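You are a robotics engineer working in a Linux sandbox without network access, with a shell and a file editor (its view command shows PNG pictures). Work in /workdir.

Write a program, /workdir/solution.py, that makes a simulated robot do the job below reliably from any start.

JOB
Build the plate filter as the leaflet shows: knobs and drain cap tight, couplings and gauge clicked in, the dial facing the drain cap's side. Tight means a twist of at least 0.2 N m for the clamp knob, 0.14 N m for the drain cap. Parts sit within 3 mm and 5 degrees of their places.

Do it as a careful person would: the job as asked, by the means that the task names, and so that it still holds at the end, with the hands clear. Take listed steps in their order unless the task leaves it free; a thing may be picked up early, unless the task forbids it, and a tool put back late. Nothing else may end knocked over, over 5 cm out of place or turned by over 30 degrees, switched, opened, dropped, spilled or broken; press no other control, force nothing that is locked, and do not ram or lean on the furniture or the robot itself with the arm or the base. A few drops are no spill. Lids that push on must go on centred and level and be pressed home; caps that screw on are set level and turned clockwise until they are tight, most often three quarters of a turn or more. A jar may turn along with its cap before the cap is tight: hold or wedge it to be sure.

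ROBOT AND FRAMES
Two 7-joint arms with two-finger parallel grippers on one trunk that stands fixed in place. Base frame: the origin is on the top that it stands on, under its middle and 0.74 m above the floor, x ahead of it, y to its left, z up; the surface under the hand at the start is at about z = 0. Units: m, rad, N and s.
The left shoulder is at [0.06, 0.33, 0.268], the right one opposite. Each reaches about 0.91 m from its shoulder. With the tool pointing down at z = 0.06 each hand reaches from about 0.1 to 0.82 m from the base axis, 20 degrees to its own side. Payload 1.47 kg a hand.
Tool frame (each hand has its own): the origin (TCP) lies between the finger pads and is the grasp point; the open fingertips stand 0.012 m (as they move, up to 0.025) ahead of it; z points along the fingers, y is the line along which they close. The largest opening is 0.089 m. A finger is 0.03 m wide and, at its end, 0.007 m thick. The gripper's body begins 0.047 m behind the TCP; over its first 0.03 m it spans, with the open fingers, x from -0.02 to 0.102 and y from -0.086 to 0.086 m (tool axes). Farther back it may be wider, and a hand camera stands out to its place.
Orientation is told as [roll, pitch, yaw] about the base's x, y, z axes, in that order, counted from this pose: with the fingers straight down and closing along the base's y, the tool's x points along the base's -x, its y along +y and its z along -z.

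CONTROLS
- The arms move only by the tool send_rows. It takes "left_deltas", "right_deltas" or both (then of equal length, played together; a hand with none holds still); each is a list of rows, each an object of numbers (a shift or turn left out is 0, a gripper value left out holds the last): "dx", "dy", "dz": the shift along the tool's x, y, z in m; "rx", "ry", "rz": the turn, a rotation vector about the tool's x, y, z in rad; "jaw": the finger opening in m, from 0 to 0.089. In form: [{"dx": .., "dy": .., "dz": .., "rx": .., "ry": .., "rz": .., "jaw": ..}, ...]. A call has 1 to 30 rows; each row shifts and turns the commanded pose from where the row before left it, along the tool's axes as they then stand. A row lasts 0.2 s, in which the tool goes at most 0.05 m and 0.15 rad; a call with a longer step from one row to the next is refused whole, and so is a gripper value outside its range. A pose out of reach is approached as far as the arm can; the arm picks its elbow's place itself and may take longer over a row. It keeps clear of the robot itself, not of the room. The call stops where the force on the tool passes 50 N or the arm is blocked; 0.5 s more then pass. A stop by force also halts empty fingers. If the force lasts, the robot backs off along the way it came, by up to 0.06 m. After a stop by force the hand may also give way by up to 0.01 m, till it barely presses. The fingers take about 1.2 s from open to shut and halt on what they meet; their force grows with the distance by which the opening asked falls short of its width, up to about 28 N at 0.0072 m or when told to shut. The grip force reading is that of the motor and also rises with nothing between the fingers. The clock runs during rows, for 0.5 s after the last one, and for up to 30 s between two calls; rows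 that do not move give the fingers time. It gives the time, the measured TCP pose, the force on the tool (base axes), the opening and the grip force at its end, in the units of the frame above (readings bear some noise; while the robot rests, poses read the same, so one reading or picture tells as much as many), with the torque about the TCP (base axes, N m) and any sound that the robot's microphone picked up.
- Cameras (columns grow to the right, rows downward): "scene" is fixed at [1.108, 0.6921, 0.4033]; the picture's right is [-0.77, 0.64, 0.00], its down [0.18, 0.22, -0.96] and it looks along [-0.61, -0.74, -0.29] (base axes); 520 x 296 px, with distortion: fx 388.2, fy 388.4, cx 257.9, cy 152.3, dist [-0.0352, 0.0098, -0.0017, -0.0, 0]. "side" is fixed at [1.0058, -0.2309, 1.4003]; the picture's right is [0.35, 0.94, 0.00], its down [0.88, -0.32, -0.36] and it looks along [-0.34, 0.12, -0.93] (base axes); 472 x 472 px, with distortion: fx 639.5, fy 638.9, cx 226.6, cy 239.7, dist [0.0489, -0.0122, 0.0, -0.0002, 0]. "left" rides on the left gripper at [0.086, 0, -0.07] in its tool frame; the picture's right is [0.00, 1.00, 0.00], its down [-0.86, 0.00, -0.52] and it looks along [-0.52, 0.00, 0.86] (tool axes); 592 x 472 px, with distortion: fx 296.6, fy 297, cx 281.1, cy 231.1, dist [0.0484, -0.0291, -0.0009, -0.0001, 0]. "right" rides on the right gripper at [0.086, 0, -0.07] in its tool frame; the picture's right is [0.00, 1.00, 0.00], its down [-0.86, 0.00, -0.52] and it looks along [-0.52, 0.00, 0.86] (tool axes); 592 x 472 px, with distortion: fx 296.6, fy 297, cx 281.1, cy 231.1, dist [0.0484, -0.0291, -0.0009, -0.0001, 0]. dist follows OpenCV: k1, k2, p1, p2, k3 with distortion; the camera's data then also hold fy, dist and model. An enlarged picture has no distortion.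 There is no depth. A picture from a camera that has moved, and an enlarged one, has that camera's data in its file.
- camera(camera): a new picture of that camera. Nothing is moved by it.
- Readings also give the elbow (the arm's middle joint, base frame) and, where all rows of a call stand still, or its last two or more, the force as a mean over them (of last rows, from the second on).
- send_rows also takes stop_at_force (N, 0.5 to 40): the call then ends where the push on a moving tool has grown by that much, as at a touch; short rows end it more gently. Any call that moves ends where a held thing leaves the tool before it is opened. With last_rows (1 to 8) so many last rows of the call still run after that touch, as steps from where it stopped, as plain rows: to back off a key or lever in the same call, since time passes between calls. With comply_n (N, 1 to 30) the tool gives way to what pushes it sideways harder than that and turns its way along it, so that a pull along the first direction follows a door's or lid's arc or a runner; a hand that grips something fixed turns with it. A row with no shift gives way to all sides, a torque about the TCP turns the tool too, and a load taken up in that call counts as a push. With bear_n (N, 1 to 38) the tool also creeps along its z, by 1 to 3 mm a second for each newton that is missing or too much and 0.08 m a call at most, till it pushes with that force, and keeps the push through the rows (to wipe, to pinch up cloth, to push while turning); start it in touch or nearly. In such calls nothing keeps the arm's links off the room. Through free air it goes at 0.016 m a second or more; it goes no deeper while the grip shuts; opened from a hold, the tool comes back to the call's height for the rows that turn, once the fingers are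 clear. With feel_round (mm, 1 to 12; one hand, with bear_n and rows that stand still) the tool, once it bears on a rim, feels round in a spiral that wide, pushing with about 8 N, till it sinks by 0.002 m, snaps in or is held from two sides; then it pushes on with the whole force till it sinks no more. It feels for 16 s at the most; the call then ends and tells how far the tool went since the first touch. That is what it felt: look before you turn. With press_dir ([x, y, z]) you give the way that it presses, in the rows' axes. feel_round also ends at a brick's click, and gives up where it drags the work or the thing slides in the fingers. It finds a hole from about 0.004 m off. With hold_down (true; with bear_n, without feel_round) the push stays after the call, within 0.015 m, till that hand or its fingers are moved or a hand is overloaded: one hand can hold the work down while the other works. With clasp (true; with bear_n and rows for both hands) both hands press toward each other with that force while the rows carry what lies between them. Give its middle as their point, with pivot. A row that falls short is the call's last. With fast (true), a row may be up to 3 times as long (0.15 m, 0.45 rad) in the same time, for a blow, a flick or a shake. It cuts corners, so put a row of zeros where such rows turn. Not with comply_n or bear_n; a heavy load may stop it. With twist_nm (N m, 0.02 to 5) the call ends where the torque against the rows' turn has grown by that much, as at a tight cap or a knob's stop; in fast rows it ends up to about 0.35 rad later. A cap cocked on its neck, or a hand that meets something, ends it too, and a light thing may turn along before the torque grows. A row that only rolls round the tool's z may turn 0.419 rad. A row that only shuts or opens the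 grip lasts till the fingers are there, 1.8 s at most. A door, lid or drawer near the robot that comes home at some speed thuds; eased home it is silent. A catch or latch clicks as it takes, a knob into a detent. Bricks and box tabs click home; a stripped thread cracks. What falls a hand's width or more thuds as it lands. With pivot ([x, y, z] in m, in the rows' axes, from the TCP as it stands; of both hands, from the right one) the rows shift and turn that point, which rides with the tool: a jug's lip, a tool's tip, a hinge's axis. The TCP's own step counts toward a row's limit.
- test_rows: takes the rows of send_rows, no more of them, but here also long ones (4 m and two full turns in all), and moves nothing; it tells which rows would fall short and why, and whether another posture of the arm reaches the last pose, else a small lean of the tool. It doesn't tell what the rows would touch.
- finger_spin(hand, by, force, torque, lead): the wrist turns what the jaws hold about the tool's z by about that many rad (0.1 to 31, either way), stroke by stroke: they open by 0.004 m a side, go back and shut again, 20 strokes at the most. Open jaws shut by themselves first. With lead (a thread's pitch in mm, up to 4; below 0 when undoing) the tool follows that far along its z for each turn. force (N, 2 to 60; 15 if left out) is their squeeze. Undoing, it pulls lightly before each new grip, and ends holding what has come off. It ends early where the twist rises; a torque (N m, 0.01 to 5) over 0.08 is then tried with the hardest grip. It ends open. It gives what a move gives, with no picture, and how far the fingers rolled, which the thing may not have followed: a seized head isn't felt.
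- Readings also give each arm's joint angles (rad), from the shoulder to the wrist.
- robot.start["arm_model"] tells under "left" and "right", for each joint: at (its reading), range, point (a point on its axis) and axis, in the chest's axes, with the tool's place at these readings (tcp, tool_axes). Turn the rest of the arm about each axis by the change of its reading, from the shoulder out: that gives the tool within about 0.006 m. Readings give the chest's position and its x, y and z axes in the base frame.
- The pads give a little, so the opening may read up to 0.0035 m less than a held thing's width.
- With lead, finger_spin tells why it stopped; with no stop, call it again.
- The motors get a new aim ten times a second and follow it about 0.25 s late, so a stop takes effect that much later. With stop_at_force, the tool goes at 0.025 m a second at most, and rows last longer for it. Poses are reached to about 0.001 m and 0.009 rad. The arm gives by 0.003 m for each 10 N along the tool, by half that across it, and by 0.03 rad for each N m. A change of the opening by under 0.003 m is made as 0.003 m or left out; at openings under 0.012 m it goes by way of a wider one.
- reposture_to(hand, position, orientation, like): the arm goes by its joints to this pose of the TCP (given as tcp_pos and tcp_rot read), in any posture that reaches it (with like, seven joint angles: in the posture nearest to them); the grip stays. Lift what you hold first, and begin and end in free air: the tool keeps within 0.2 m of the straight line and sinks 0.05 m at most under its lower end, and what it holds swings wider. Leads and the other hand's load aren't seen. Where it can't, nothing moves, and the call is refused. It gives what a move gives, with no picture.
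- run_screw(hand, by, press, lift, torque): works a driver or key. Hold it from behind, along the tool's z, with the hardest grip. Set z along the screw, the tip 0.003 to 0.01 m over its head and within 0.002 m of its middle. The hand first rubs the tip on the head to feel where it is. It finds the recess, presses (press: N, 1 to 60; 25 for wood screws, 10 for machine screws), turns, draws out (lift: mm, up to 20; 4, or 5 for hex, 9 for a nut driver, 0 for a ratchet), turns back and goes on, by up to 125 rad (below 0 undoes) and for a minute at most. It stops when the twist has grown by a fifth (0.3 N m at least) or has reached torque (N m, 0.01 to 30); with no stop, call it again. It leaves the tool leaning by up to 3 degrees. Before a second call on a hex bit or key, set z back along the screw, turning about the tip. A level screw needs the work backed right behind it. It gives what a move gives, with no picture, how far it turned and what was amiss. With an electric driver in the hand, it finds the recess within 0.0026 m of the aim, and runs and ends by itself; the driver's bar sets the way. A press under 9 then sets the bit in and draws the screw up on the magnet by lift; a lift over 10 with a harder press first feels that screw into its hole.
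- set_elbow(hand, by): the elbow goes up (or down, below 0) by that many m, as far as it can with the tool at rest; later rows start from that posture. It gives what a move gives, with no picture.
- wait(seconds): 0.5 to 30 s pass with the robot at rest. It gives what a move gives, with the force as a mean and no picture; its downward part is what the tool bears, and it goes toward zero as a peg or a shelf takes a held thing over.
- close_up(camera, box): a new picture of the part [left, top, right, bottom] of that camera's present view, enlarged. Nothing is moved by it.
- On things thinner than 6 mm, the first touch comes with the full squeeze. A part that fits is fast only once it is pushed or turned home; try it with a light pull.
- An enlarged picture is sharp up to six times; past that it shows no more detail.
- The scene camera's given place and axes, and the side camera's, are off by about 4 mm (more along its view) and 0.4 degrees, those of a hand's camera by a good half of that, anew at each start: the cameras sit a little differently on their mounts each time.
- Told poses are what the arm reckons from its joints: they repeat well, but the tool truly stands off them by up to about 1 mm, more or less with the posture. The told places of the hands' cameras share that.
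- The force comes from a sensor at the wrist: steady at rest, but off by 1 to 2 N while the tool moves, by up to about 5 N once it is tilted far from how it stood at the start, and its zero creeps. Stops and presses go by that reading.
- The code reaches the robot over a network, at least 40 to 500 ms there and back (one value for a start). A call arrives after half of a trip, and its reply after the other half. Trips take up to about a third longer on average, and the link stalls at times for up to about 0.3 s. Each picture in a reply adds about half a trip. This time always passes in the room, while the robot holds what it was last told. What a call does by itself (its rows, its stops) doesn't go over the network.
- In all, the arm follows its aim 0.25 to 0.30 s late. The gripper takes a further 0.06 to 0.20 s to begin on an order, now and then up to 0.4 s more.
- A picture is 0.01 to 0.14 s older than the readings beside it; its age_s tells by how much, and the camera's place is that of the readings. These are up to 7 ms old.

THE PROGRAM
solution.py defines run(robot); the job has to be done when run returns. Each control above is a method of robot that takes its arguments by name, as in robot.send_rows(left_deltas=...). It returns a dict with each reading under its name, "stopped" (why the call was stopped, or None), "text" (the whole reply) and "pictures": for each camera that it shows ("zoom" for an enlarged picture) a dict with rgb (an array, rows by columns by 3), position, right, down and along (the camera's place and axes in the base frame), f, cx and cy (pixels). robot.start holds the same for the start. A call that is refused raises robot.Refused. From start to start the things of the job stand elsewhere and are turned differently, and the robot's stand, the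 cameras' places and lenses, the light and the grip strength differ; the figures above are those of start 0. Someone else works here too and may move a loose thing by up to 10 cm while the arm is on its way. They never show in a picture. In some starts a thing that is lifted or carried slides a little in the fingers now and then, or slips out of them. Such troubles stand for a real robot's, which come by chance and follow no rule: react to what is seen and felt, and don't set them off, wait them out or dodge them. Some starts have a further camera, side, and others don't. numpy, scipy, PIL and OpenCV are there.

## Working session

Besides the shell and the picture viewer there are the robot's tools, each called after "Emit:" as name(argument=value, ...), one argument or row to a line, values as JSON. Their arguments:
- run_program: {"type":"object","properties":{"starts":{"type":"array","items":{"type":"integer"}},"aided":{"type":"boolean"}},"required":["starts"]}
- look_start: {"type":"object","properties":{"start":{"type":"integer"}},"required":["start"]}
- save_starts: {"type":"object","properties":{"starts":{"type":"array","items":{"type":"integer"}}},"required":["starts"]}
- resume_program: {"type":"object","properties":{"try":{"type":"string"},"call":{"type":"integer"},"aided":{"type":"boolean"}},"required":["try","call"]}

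Start 0 reads:
clock: 0.0
left_tcp_pos: [0.4335, 0.1618, 0.2698]
left_tcp_rot: [0.0, 0.0, -0.002]
left_ft_force: [0.0, 0.0, 0.0]
left_ft_torque: [0.0, 0.0, 0.0]
left_width: 0.0888
left_gripper_force: 0.0
left_joint angles: [0.688, -0.232, -0.241, 2.157, -0.059, 1.211, -2.669]
left_elbow: [0.054, 0.351, 0.565]
right_tcp_pos: [0.4252, -0.1824, 0.2884]
right_tcp_rot: [0.0, 0.0, 0.0]
right_ft_force: [0.0, 0.0, 0.0]
right_ft_torque: [0.0, 0.0, 0.0]
right_width: 0.0888
right_gripper_force: 0.1
right_joint angles: [1.424, -0.478, -0.862, 2.145, -0.367, 1.337, -2.431]
right_elbow: [0.0839, -0.4391, 0.544]
chest position: [-0.0, -0.0002, 0.2678]
chest axes: [[1.0, -0.0004, 0.0], [0.0004, 1.0, 0.0], [0.0, 0.0, 1.0]]
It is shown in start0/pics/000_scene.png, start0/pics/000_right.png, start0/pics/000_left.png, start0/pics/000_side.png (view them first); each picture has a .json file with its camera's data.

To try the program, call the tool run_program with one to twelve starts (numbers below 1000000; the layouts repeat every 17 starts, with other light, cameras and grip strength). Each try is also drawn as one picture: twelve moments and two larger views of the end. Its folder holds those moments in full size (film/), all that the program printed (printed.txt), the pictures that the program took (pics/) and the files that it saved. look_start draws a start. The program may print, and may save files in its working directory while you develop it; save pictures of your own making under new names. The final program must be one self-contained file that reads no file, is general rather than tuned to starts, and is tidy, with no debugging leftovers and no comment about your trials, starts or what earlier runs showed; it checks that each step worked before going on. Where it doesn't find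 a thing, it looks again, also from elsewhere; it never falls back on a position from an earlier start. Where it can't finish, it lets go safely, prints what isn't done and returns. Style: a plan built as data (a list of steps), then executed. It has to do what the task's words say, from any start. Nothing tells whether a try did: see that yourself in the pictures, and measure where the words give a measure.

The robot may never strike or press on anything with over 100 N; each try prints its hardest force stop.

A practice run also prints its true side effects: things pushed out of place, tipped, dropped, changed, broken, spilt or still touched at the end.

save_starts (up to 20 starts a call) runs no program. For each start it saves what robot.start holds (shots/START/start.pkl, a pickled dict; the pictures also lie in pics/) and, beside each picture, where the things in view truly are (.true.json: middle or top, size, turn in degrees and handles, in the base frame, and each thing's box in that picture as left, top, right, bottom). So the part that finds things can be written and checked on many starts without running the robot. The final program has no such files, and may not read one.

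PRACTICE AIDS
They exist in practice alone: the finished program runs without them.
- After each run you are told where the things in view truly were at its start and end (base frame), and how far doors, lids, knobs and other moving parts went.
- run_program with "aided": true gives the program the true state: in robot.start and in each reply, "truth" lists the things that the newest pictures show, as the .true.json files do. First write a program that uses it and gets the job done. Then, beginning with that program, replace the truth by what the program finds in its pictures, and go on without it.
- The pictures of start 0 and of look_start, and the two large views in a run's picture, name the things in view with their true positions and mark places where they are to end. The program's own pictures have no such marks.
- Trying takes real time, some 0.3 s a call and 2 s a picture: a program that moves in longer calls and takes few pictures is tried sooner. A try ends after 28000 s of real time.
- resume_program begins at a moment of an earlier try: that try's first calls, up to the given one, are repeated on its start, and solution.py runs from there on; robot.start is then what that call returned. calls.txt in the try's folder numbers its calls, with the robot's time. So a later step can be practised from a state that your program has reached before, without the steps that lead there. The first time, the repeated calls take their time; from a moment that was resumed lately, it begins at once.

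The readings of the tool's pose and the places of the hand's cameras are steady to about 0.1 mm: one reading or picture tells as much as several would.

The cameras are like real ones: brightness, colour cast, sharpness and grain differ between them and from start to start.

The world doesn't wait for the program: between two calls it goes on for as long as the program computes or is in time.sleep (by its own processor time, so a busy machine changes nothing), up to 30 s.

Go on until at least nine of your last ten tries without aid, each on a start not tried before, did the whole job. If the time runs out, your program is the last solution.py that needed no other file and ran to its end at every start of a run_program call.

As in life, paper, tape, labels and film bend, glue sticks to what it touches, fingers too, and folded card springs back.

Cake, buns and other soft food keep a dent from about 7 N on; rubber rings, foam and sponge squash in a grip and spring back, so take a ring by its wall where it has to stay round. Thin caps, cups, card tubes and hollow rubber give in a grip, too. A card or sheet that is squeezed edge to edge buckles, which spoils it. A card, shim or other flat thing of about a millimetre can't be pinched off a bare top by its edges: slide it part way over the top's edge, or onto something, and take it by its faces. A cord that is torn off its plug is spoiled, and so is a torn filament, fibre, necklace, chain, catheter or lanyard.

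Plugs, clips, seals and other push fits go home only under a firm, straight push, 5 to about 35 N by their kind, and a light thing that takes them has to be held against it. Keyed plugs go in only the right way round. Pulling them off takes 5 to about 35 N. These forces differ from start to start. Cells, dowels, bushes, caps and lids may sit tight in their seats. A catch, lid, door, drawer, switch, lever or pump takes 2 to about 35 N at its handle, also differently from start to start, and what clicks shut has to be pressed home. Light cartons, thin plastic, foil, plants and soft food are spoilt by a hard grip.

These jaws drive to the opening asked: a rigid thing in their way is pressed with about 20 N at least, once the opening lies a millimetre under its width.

```bash
cd /workdir && ls -laR . | head -50 && for f in start0/pics/*.json; do echo $f; cat $f; echo; done; nproc; free -g; python3 -c "import sys,numpy,scipy,cv2,PIL; print(sys.version, numpy.__version__, scipy.__version__, cv2.__version__, PIL.__version__)"
```

```text
.:
total 16
drwxr-xr-x  4 agent agent 4096 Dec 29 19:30 .
drwxr-xr-x 22 root  root  4096 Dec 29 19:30 ..
drwxr-xr-x  2 agent agent 4096 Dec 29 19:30 pics
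drwxr-xr-x  3 agent agent 4096 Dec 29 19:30 start0

./pics:
total 8
drwxr-xr-x 2 agent agent 4096 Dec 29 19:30 .
drwxr-xr-x 4 agent agent 4096 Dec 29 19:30 ..

./start0:
total 12
drwxr-xr-x 3 agent agent 4096 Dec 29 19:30 .
drwxr-xr-x 4 agent agent 4096 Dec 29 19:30 ..
drwxr-xr-x 2 agent agent 4096 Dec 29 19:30 pics

./start0/pics:
total 1396
drwxr-xr-x 2 agent agent   4096 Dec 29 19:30 .
drwxr-xr-x 3 agent agent   4096 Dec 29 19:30 ..
-rw-r--r-- 1 agent agent    277 Jan  1  1970 000_left.json
-rw-r--r-- 1 agent agent 398354 Jan  1  1970 000_left.png
-rw-r--r-- 1 agent agent    276 Jan  1  1970 000_right.json
-rw-r--r-- 1 agent agent 392188 Jan  1  1970 000_right.png
-rw-r--r-- 1 agent agent    274 Jan  1  1970 000_scene.json
-rw-r--r-- 1 agent agent 265154 Jan  1  1970 000_scene.png
-rw-r--r-- 1 agent agent    272 Jan  1  1970 000_side.json
-rw-r--r-- 1 agent agent 343563 Jan  1  1970 000_side.png
start0/pics/000_left.json
{"position": [0.3479, 0.1621, 0.3404], "right": [0.0016, 1.0, -0.0011], "down": [0.8557, -0.0008, 0.5174], "along": [0.5174, -0.0018, -0.8557], "f": 296.6, "cx": 281.1, "cy": 231.1, "fy": 297.0, "dist": [0.0484, -0.0291, -0.0009, -0.0001, 0], "model": "radial", "age_s": 0.028}
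start0/pics/000_right.json
{"position": [0.3391, -0.1822, 0.3589], "right": [0.0013, 1.0, -0.0003], "down": [0.8557, -0.001, 0.5174], "along": [0.5174, -0.0009, -0.8557], "f": 296.6, "cx": 281.1, "cy": 231.1, "fy": 297.0, "dist": [0.0484, -0.0291, -0.0009, -0.0001, 0], "model": "radial", "age_s": 0.04}
start0/pics/000_scene.json
{"position": [1.108, 0.6921, 0.4033], "right": [-0.7721, 0.6355, 0.0], "down": [0.1834, 0.2228, -0.9575], "along": [-0.6085, -0.7393, -0.2885], "f": 388.2, "cx": 257.9, "cy": 152.3, "fy": 388.4, "dist": [-0.0352, 0.0098, -0.0017, -0.0, 0], "model": "radial", "age_s": 0.073}
start0/pics/000_side.json
{"position": [1.0058, -0.2309, 1.4003], "right": [0.3459, 0.9383, 0.0], "down": [0.8764, -0.323, -0.3573], "along": [-0.3353, 0.1236, -0.934], "f": 639.5, "cx": 226.6, "cy": 239.7, "fy": 638.9, "dist": [0.0489, -0.0122, 0.0, -0.0002, 0], "model": "radial", "age_s": 0.113}
2
               total        used        free      shared  buff/cache   available
Mem:               3           0           3           0           0           3
Swap:              0           0           0
3.13.15 (main, Aug  5 2026, 12:25:43) [GCC 15.3.0] 2.3.5 1.16.1 4.12.0 12.3.0
```

View /workdir/start0/pics/000_scene.png

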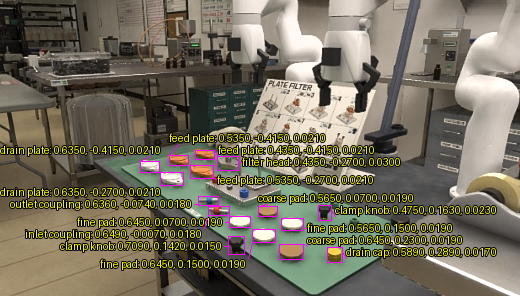

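View /workdir/start0/pics/000_right.png

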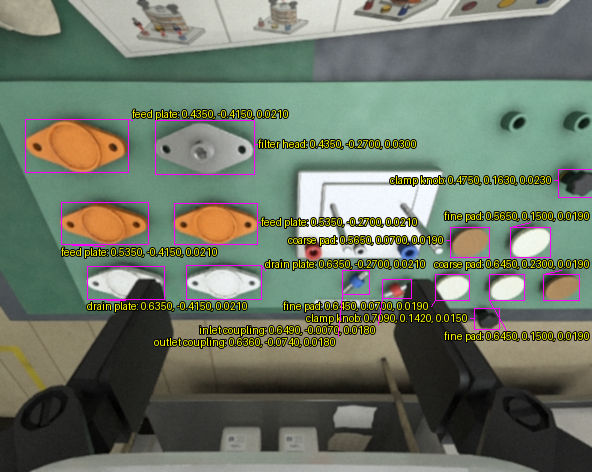

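View /workdir/start0/pics/000_left.png

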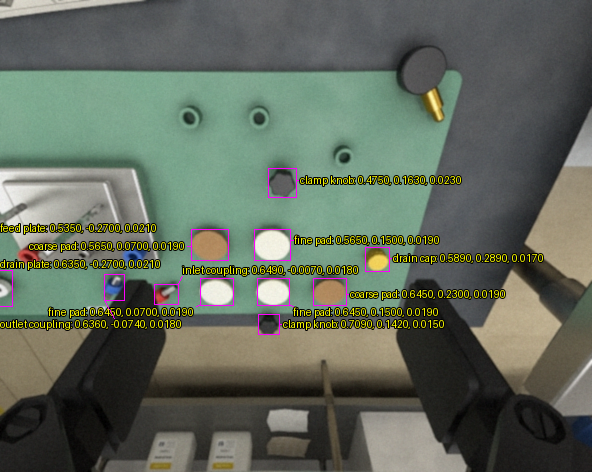

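View /workdir/start0/pics/000_side.png

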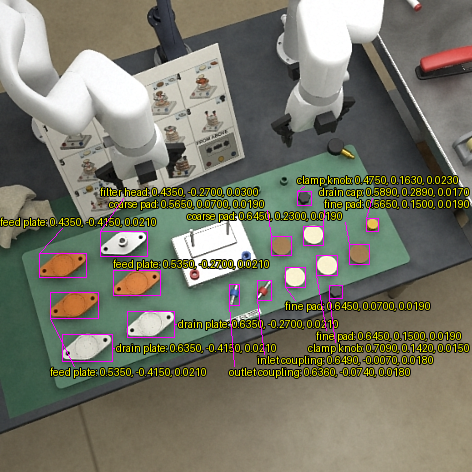

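Emit:
save_starts(
  starts=[0,1,2,3,4,5,6,7,8,9,10,11,12,13,14,15,16],
)

```text
shots/0: start.pkl, pics/000_scene.true.json, pics/000_right.true.json, pics/000_left.true.json, pics/000_side.true.json
shots/1: start.pkl, pics/000_scene.true.json, pics/000_right.true.json, pics/000_left.true.json, pics/000_side.true.json
shots/2: start.pkl, pics/000_scene.true.json, pics/000_right.true.json, pics/000_left.true.json, pics/000_side.true.json
shots/3: start.pkl, pics/000_scene.true.json, pics/000_right.true.json, pics/000_left.true.json, pics/000_side.true.json
shots/4: start.pkl, pics/000_scene.true.json, pics/000_right.true.json, pics/000_left.true.json, pics/000_side.true.json
shots/5: start.pkl, pics/000_scene.true.json, pics/000_right.true.json, pics/000_left.true.json, pics/000_side.true.json
shots/6: start.pkl, pics/000_scene.true.json, pics/000_right.true.json, pics/000_left.true.json, pics/000_side.true.json
shots/7: start.pkl, pics/000_scene.true.json, pics/000_right.true.json, pics/000_left.true.json, pics/000_side.true.json
shots/8: start.pkl, pics/000_scene.true.json, pics/000_right.true.json, pics/000_left.true.json, pics/000_side.true.json
shots/9: start.pkl, pics/000_scene.true.json, pics/000_right.true.json, pics/000_left.true.json, pics/000_side.true.json
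shots/10: start.pkl, pics/000_scene.true.json, pics/000_right.true.json, pics/000_left.true.json, pics/000_side.true.json
shots/11: start.pkl, pics/000_scene.true.json, pics/000_right.true.json, pics/000_left.true.json, pics/000_side.true.json
shots/12: start.pkl, pics/000_scene.true.json, pics/000_right.true.json, pics/000_left.true.json, pics/000_side.true.json
shots/13: start.pkl, pics/000_scene.true.json, pics/000_right.true.json, pics/000_left.true.json, pics/000_side.true.json
shots/14: start.pkl, pics/000_scene.true.json, pics/000_right.true.json, pics/000_left.true.json, pics/000_side.true.json
shots/15: start.pkl, pics/000_scene.true.json, pics/000_right.true.json, pics/000_left.true.json, pics/000_side.true.json
shots/16: start.pkl, pics/000_scene.true.json, pics/000_right.true.json, pics/000_left.true.json, pics/000_side.true.json
```

```bash
cd /workdir && ls shots/0 shots/0/pics && cat shots/0/pics/000_side.true.json && echo && python3 -c "
import pickle
d=pickle.load(open('shots/0/start.pkl','rb'))
for k,v in d.items():
    if k=='pictures':
        for c,p in v.items(): print(c,{a:(b.shape if a=='rgb' else b) for a,b in p.items()})
    else: print(k,':',v)
"; for i in $(seq 0 16); do ls shots/$i/pics | tr '\n' ' '; echo; done
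```

```text
shots/0:
pics
start.pkl

shots/0/pics:
000_left.json
000_left.png
000_left.true.json
000_right.json
000_right.png
000_right.true.json
000_scene.json
000_scene.png
000_scene.true.json
000_side.json
000_side.png
000_side.true.json
{"time_s": 0.0, "things": [{"name": "feed plate", "centre": [0.535, -0.27, 0.021], "size": [0.108, 0.056, 0.011], "yaw": 90.0, "tilt": 0, "foot_top_z": [0.015, 0.026], "box": [113, 270, 160, 295]}, {"name": "coarse pad", "centre": [0.645, 0.23, 0.019], "size": [0.046, 0.046, 0.006], "yaw": 90.0, "tilt": 0, "foot_top_z": [0.016, 0.022], "box": [349, 244, 369, 264]}, {"name": "drain plate", "centre": [0.635, -0.415, 0.021], "size": [0.108, 0.056, 0.011], "yaw": 90.0, "tilt": 0, "foot_top_z": [0.015, 0.026], "box": [62, 334, 112, 361]}, {"name": "coarse pad", "centre": [0.565, 0.07, 0.019], "size": [0.046, 0.046, 0.006], "yaw": 90.0, "tilt": 0, "foot_top_z": [0.016, 0.022], "box": [271, 236, 291, 255]}, {"name": "feed plate", "centre": [0.435, -0.415, 0.021], "size": [0.108, 0.056, 0.011], "yaw": 90.0, "tilt": 0, "foot_top_z": [0.015, 0.026], "box": [39, 253, 86, 277]}, {"name": "fine pad", "centre": [0.645, 0.07, 0.019], "size": [0.046, 0.046, 0.006], "yaw": 90.0, "tilt": 0, "foot_top_z": [0.016, 0.022], "box": [285, 267, 305, 287]}, {"name": "drain plate", "centre": [0.635, -0.27, 0.021], "size": [0.108, 0.056, 0.011], "yaw": 90.0, "tilt": 0, "foot_top_z": [0.015, 0.026], "box": [127, 311, 174, 337]}, {"name": "fine pad", "centre": [0.565, 0.15, 0.019], "size": [0.046, 0.046, 0.006], "yaw": 90.0, "tilt": 0, "foot_top_z": [0.016, 0.022], "box": [303, 226, 323, 245]}, {"name": "feed plate", "centre": [0.535, -0.415, 0.021], "size": [0.108, 0.056, 0.011], "yaw": 90.0, "tilt": 0, "foot_top_z": [0.015, 0.026], "box": [50, 292, 98, 318]}, {"name":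 "fine pad", "centre": [0.645, 0.15, 0.019], "size": [0.046, 0.046, 0.006], "yaw": 90.0, "tilt": 0, "foot_top_z": [0.016, 0.022], "box": [316, 255, 337, 275]}, {"name": "filter head", "centre": [0.435, -0.27, 0.03], "size": [0.108, 0.056, 0.03], "yaw": 90.0, "tilt": 0, "foot_top_z": [0.015, 0.045], "box": [100, 231, 147, 256]}, {"name": "clamp knob", "centre": [0.709, 0.142, 0.015], "size": [0.028, 0.028, 0.03], "yaw": 55.0, "tilt": 0, "foot_top_z": [0.0, 0.03], "box": [329, 285, 342, 298]}, {"name": "clamp knob", "centre": [0.475, 0.163, 0.023], "size": [0.028, 0.028, 0.03], "yaw": 49.0, "tilt": 0, "foot_top_z": [0.008, 0.038], "box": [297, 191, 311, 205]}, {"name": "inlet coupling", "centre": [0.649, -0.007, 0.018], "size": [0.02, 0.02, 0.049], "yaw": 124.0, "tilt": 90, "foot_top_z": [0.008, 0.028], "box": [257, 280, 271, 300]}, {"name": "outlet coupling", "centre": [0.636, -0.074, 0.018], "size": [0.02, 0.02, 0.049], "yaw": -36.0, "tilt": 90, "foot_top_z": [0.008, 0.028], "box": [229, 284, 239, 305]}, {"name": "drain cap", "centre": [0.589, 0.289, 0.017], "size": [0.026, 0.026, 0.017], "yaw": 161.0, "tilt": 0, "foot_top_z": [0.008, 0.025], "box": [366, 218, 378, 231]}]}
stopped : None
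text : clock: 0.0
left_tcp_pos: [0.4335, 0.1618, 0.2698]
left_tcp_rot: [0.0, 0.0, -0.002]
left_ft_force: [0.0, 0.0, 0.0]
left_ft_torque: [0.0, 0.0, 0.0]
left_width: 0.0888
left_gripper_force: 0.0
left_joint angles: [0.688, -0.232, -0.241, 2.157, -0.059, 1.211, -2.669]
left_elbow: [0.054, 0.351, 0.565]
right_tcp_pos: [0.4252, -0.1824, 0.2884]
right_tcp_rot: [0.0, 0.0, 0.0]
right_ft_force: [0.0, 0.0, 0.0]
right_ft_torque: [0.0, 0.0, 0.0]
right_width: 0.0888
right_gripper_force: 0.1
right_joint angles: [1.424, -0.478, -0.862, 2.145, -0.367, 1.337, -2.431]
right_elbow: [0.0839, -0.4391, 0.544]
chest position: [-0.0, -0.0002, 0.2678]
chest axes: [[1.0, -0.0004, 0.0], [0.0004, 1.0, 0.0], [0.0, 0.0, 1.0]]
clock : 0.0
left_tcp_pos : [0.4335, 0.1618, 0.2698]
left_tcp_rot : [0.0, 0.0, -0.002]
left_ft_force : [0.0, 0.0, 0.0]
left_ft_torque : [0.0, 0.0, 0.0]
left_width : 0.0888
left_gripper_force : 0.0
left_joint angles : [0.688, -0.232, -0.241, 2.157, -0.059, 1.211, -2.669]
left_elbow : [0.054, 0.351, 0.565]
right_tcp_pos : [0.4252, -0.1824, 0.2884]
right_tcp_rot : [0.0, 0.0, 0.0]
right_ft_force : [0.0, 0.0, 0.0]
right_ft_torque : [0.0, 0.0, 0.0]
right_width : 0.0888
right_gripper_force : 0.1
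right_joint angles : [1.424, -0.478, -0.862, 2.145, -0.367, 1.337, -2.431]
right_elbow : [0.0839, -0.4391, 0.544]
chest position : [-0.0, -0.0002, 0.2678]
chest axes : [[1.0, -0.0004, 0.0], [0.0004, 1.0, 0.0], [0.0, 0.0, 1.0]]
scene {'position': array([1.108 , 0.6921, 0.4033]), 'right': array([-0.7721,  0.6355,  0.    ]), 'down': array([ 0.1834,  0.2228, -0.9575]), 'along': array([-0.6085, -0.7393, -0.2885]), 'f': 388.2, 'cx': 257.9, 'cy': 152.3, 'fy': 388.4, 'dist': array([-0.0352,  0.0098, -0.0017, -0.    ,  0.    ]), 'model': 'radial', 'age_s': 0.073, 'rgb': (296, 520, 3)}
right {'position': array([ 0.3391, -0.1822,  0.3589]), 'right': array([ 1.3e-03,  1.0e+00, -3.0e-04]), 'down': array([ 0.8557, -0.001 ,  0.5174]), 'along': array([ 0.5174, -0.0009, -0.8557]), 'f': 296.6, 'cx': 281.1, 'cy': 231.1, 'fy': 297.0, 'dist': array([ 0.0484, -0.0291, -0.0009, -0.0001,  0.    ]), 'model': 'radial', 'age_s': 0.04, 'rgb': (472, 592, 3)}
left {'position': array([0.3479, 0.1621, 0.3404]), 'right': array([ 0.0016,  1.    , -0.0011]), 'down': array([ 8.557e-01, -8.000e-04,  5.174e-01]), 'along': array([ 0.5174, -0.0018, -0.8557]), 'f': 296.6, 'cx': 281.1, 'cy': 231.1, 'fy': 297.0, 'dist': array([ 0.0484, -0.0291, -0.0009, -0.0001,  0.    ]), 'model': 'radial', 'age_s': 0.028, 'rgb': (472, 592, 3)}
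side {'position': array([ 1.0058, -0.2309,  1.4003]), 'right': array([0.3459, 0.9383, 0.    ]), 'down': array([ 0.8764, -0.323 , -0.3573]), 'along': array([-0.3353,  0.1236, -0.934 ]), 'f': 639.5, 'cx': 226.6, 'cy': 239.7, 'fy': 638.9, 'dist': array([ 0.0489, -0.0122,  0.    , -0.0002,  0.    ]), 'model': 'radial', 'age_s': 0.113, 'rgb': (472, 472, 3)}
arm_model : {'left': {'at': [0.68766, -0.23248, -0.2412, 2.15758, -0.05864, 1.21056, -2.66896], 'range': [[-3.05433, 3.05433], [-2.02458, 2.05949], [-3.05433, 3.05433], [-0.05236, 3.15905], [-3.05433, 3.05433], [-1.65806, 3.10669], [-3.05433, 3.05433]], 'point': [[0.06, 0.33, 0.0], [0.06, 0.33, 0.0], [0.0078, 0.3728, 0.2852], [0.0541, 0.3511, 0.2969], [0.3657, 0.1965, 0.2486], [0.3657, 0.1965, 0.2486], [0.4334, 0.1619, 0.1516]], 'axis': [[0.0, 0.0, -1.0], [0.6347, 0.7728, 0.0], [0.1781, -0.1462, -0.9731], [0.4367, 0.8979, -0.055], [-0.8329, 0.4267, 0.3524], [0.4559, 0.89, -0.0001], [0.0, 0.0001, 1.0]], 'slides': [False, False, False, False, False, False, False], 'tcp': [0.4334, 0.1619, 0.0018], 'tool_axes': [[-1.0, 0.0007, 0.0], [0.0007, 1.0, -0.0001], [0.0, -0.0001, -1.0]]}, 'right': {'at': [1.42454, -0.47735, -0.86184, 2.14484, -0.36634, 1.33745, -2.43124], 'range': [[-3.05433, 3.05433], [-2.02458, 2.05949], [-3.05433, 3.05433], [-0.05236, 3.15905], [-3.05433, 3.05433], [-1.65806, 3.10669], [-3.05433, 3.05433]], 'point': [[0.06, -0.33, 0.0], [0.06, -0.33, 0.0], [0.0404, -0.4632, 0.2603], [0.0842, -0.439, 0.276], [0.3677, -0.2319, 0.2672], [0.3677, -0.2319, 0.2672], [0.4253, -0.1823, 0.1702]], 'axis': [[0.0, 0.0, 1.0], [-0.9893, 0.1458, 0.0], [-0.067, -0.4546, 0.8882], [-0.5458, 0.7619, 0.3488], [0.7377, 0.6343, -0.2311], [-0.6519, 0.7583, 0.0002], [0.0, 0.0003, -1.0]], 'slides': [False, False, False, False, False, False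, False], 'tcp': [0.4253, -0.1823, 0.0204], 'tool_axes': [[-1.0, 0.0002, 0.0], [0.0002, 1.0, 0.0003], [0.0, 0.0003, -1.0]]}}
000_left.json 000_left.png 000_left.true.json 000_right.json 000_right.png 000_right.true.json 000_scene.json 000_scene.png 000_scene.true.json 000_side.json 000_side.png 000_side.true.json 
000_left.json 000_left.png 000_left.true.json 000_right.json 000_right.png 000_right.true.json 000_scene.json 000_scene.png 000_scene.true.json 000_side.json 000_side.png 000_side.true.json 
000_left.json 000_left.png 000_left.true.json 000_right.json 000_right.png 000_right.true.json 000_scene.json 000_scene.png 000_scene.true.json 000_side.json 000_side.png 000_side.true.json 
000_left.json 000_left.png 000_left.true.json 000_right.json 000_right.png 000_right.true.json 000_scene.json 000_scene.png 000_scene.true.json 000_side.json 000_side.png 000_side.true.json 
000_left.json 000_left.png 000_left.true.json 000_right.json 000_right.png 000_right.true.json 000_scene.json 000_scene.png 000_scene.true.json 000_side.json 000_side.png 000_side.true.json 
000_left.json 000_left.png 000_left.true.json 000_right.json 000_right.png 000_right.true.json 000_scene.json 000_scene.png 000_scene.true.json 000_side.json 000_side.png 000_side.true.json 
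000_left.json 000_left.png 000_left.true.json 000_right.json 000_right.png 000_right.true.json 000_scene.json 000_scene.png 000_scene.true.json 000_side.json 000_side.png 000_side.true.json 
000_left.json 000_left.png 000_left.true.json 000_right.json 000_right.png 000_right.true.json 000_scene.json 000_scene.png 000_scene.true.json 000_side.json 000_side.png 000_side.true.json 
000_left.json 000_left.png 000_left.true.json 000_right.json 000_right.png 000_right.true.json 000_scene.json 000_scene.png 000_scene.true.json 000_side.json 000_side.png 000_side.true.json 
000_left.json 000_left.png 000_left.true.json 000_right.json 000_right.png 000_right.true.json 000_scene.json 000_scene.png 000_scene.true.json 000_side.json 000_side.png 000_side.true.json 
000_left.json 000_left.png 000_left.true.json 000_right.json 000_right.png 000_right.true.json 000_scene.json 000_scene.png 000_scene.true.json 000_side.json 000_side.png 000_side.true.json 
000_left.json 000_left.png 000_left.true.json 000_right.json 000_right.png 000_right.true.json 000_scene.json 000_scene.png 000_scene.true.json 000_side.json 000_side.png 000_side.true.json 
000_left.json 000_left.png 000_left.true.json 000_right.json 000_right.png 000_right.true.json 000_scene.json 000_scene.png 000_scene.true.json 000_side.json 000_side.png 000_side.true.json 
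000_left.json 000_left.png 000_left.true.json 000_right.json 000_right.png 000_right.true.json 000_scene.json 000_scene.png 000_scene.true.json 000_side.json 000_side.png 000_side.true.json 
000_left.json 000_left.png 000_left.true.json 000_right.json 000_right.png 000_right.true.json 000_scene.json 000_scene.png 000_scene.true.json 000_side.json 000_side.png 000_side.true.json 
000_left.json 000_left.png 000_left.true.json 000_right.json 000_right.png 000_right.true.json 000_scene.json 000_scene.png 000_scene.true.json 000_side.json 000_side.png 000_side.true.json 
000_left.json 000_left.png 000_left.true.json 000_right.json 000_right.png 000_right.true.json 000_scene.json 000_scene.png 000_scene.true.json 000_side.json 000_side.png 000_side.true.json 
```

```bash
cd /workdir && mkdir -p v && python3 -c "
from PIL import Image
ims=[Image.open(f'shots/{i}/pics/000_side.png') for i in range(17)]
print([i.size for i in ims])
for k,rg in enumerate([range(0,9),range(9,17)]):
    W=Image.new('RGB',(472*3,472*3))
    for j,i in enumerate(rg):
        W.paste(ims[i],((j%3)*472,(j//3)*472))
    W.save(f'v/side{k}.png')
ims=[Image.open(f'shots/{i}/pics/000_scene.png') for i in range(17)]
print([i.size for i in ims])
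W=Image.new('RGB',(520*3,296*6))
for i in range(17): W.paste(ims[i],((i%3)*520,(i//3)*296))
W.save('v/scene.png')
"
```

```text
[(472, 472), (472, 472), (472, 472), (472, 472), (472, 472), (472, 472), (472, 472), (472, 472), (472, 472), (472, 472), (472, 472), (472, 472), (472, 472), (472, 472), (472, 472), (472, 472), (472, 472)]
[(520, 296), (520, 296), (520, 296), (520, 296), (520, 296), (520, 296), (520, 296), (520, 296), (520, 296), (520, 296), (520, 296), (520, 296), (520, 296), (520, 296), (520, 296), (520, 296), (520, 296)]
```

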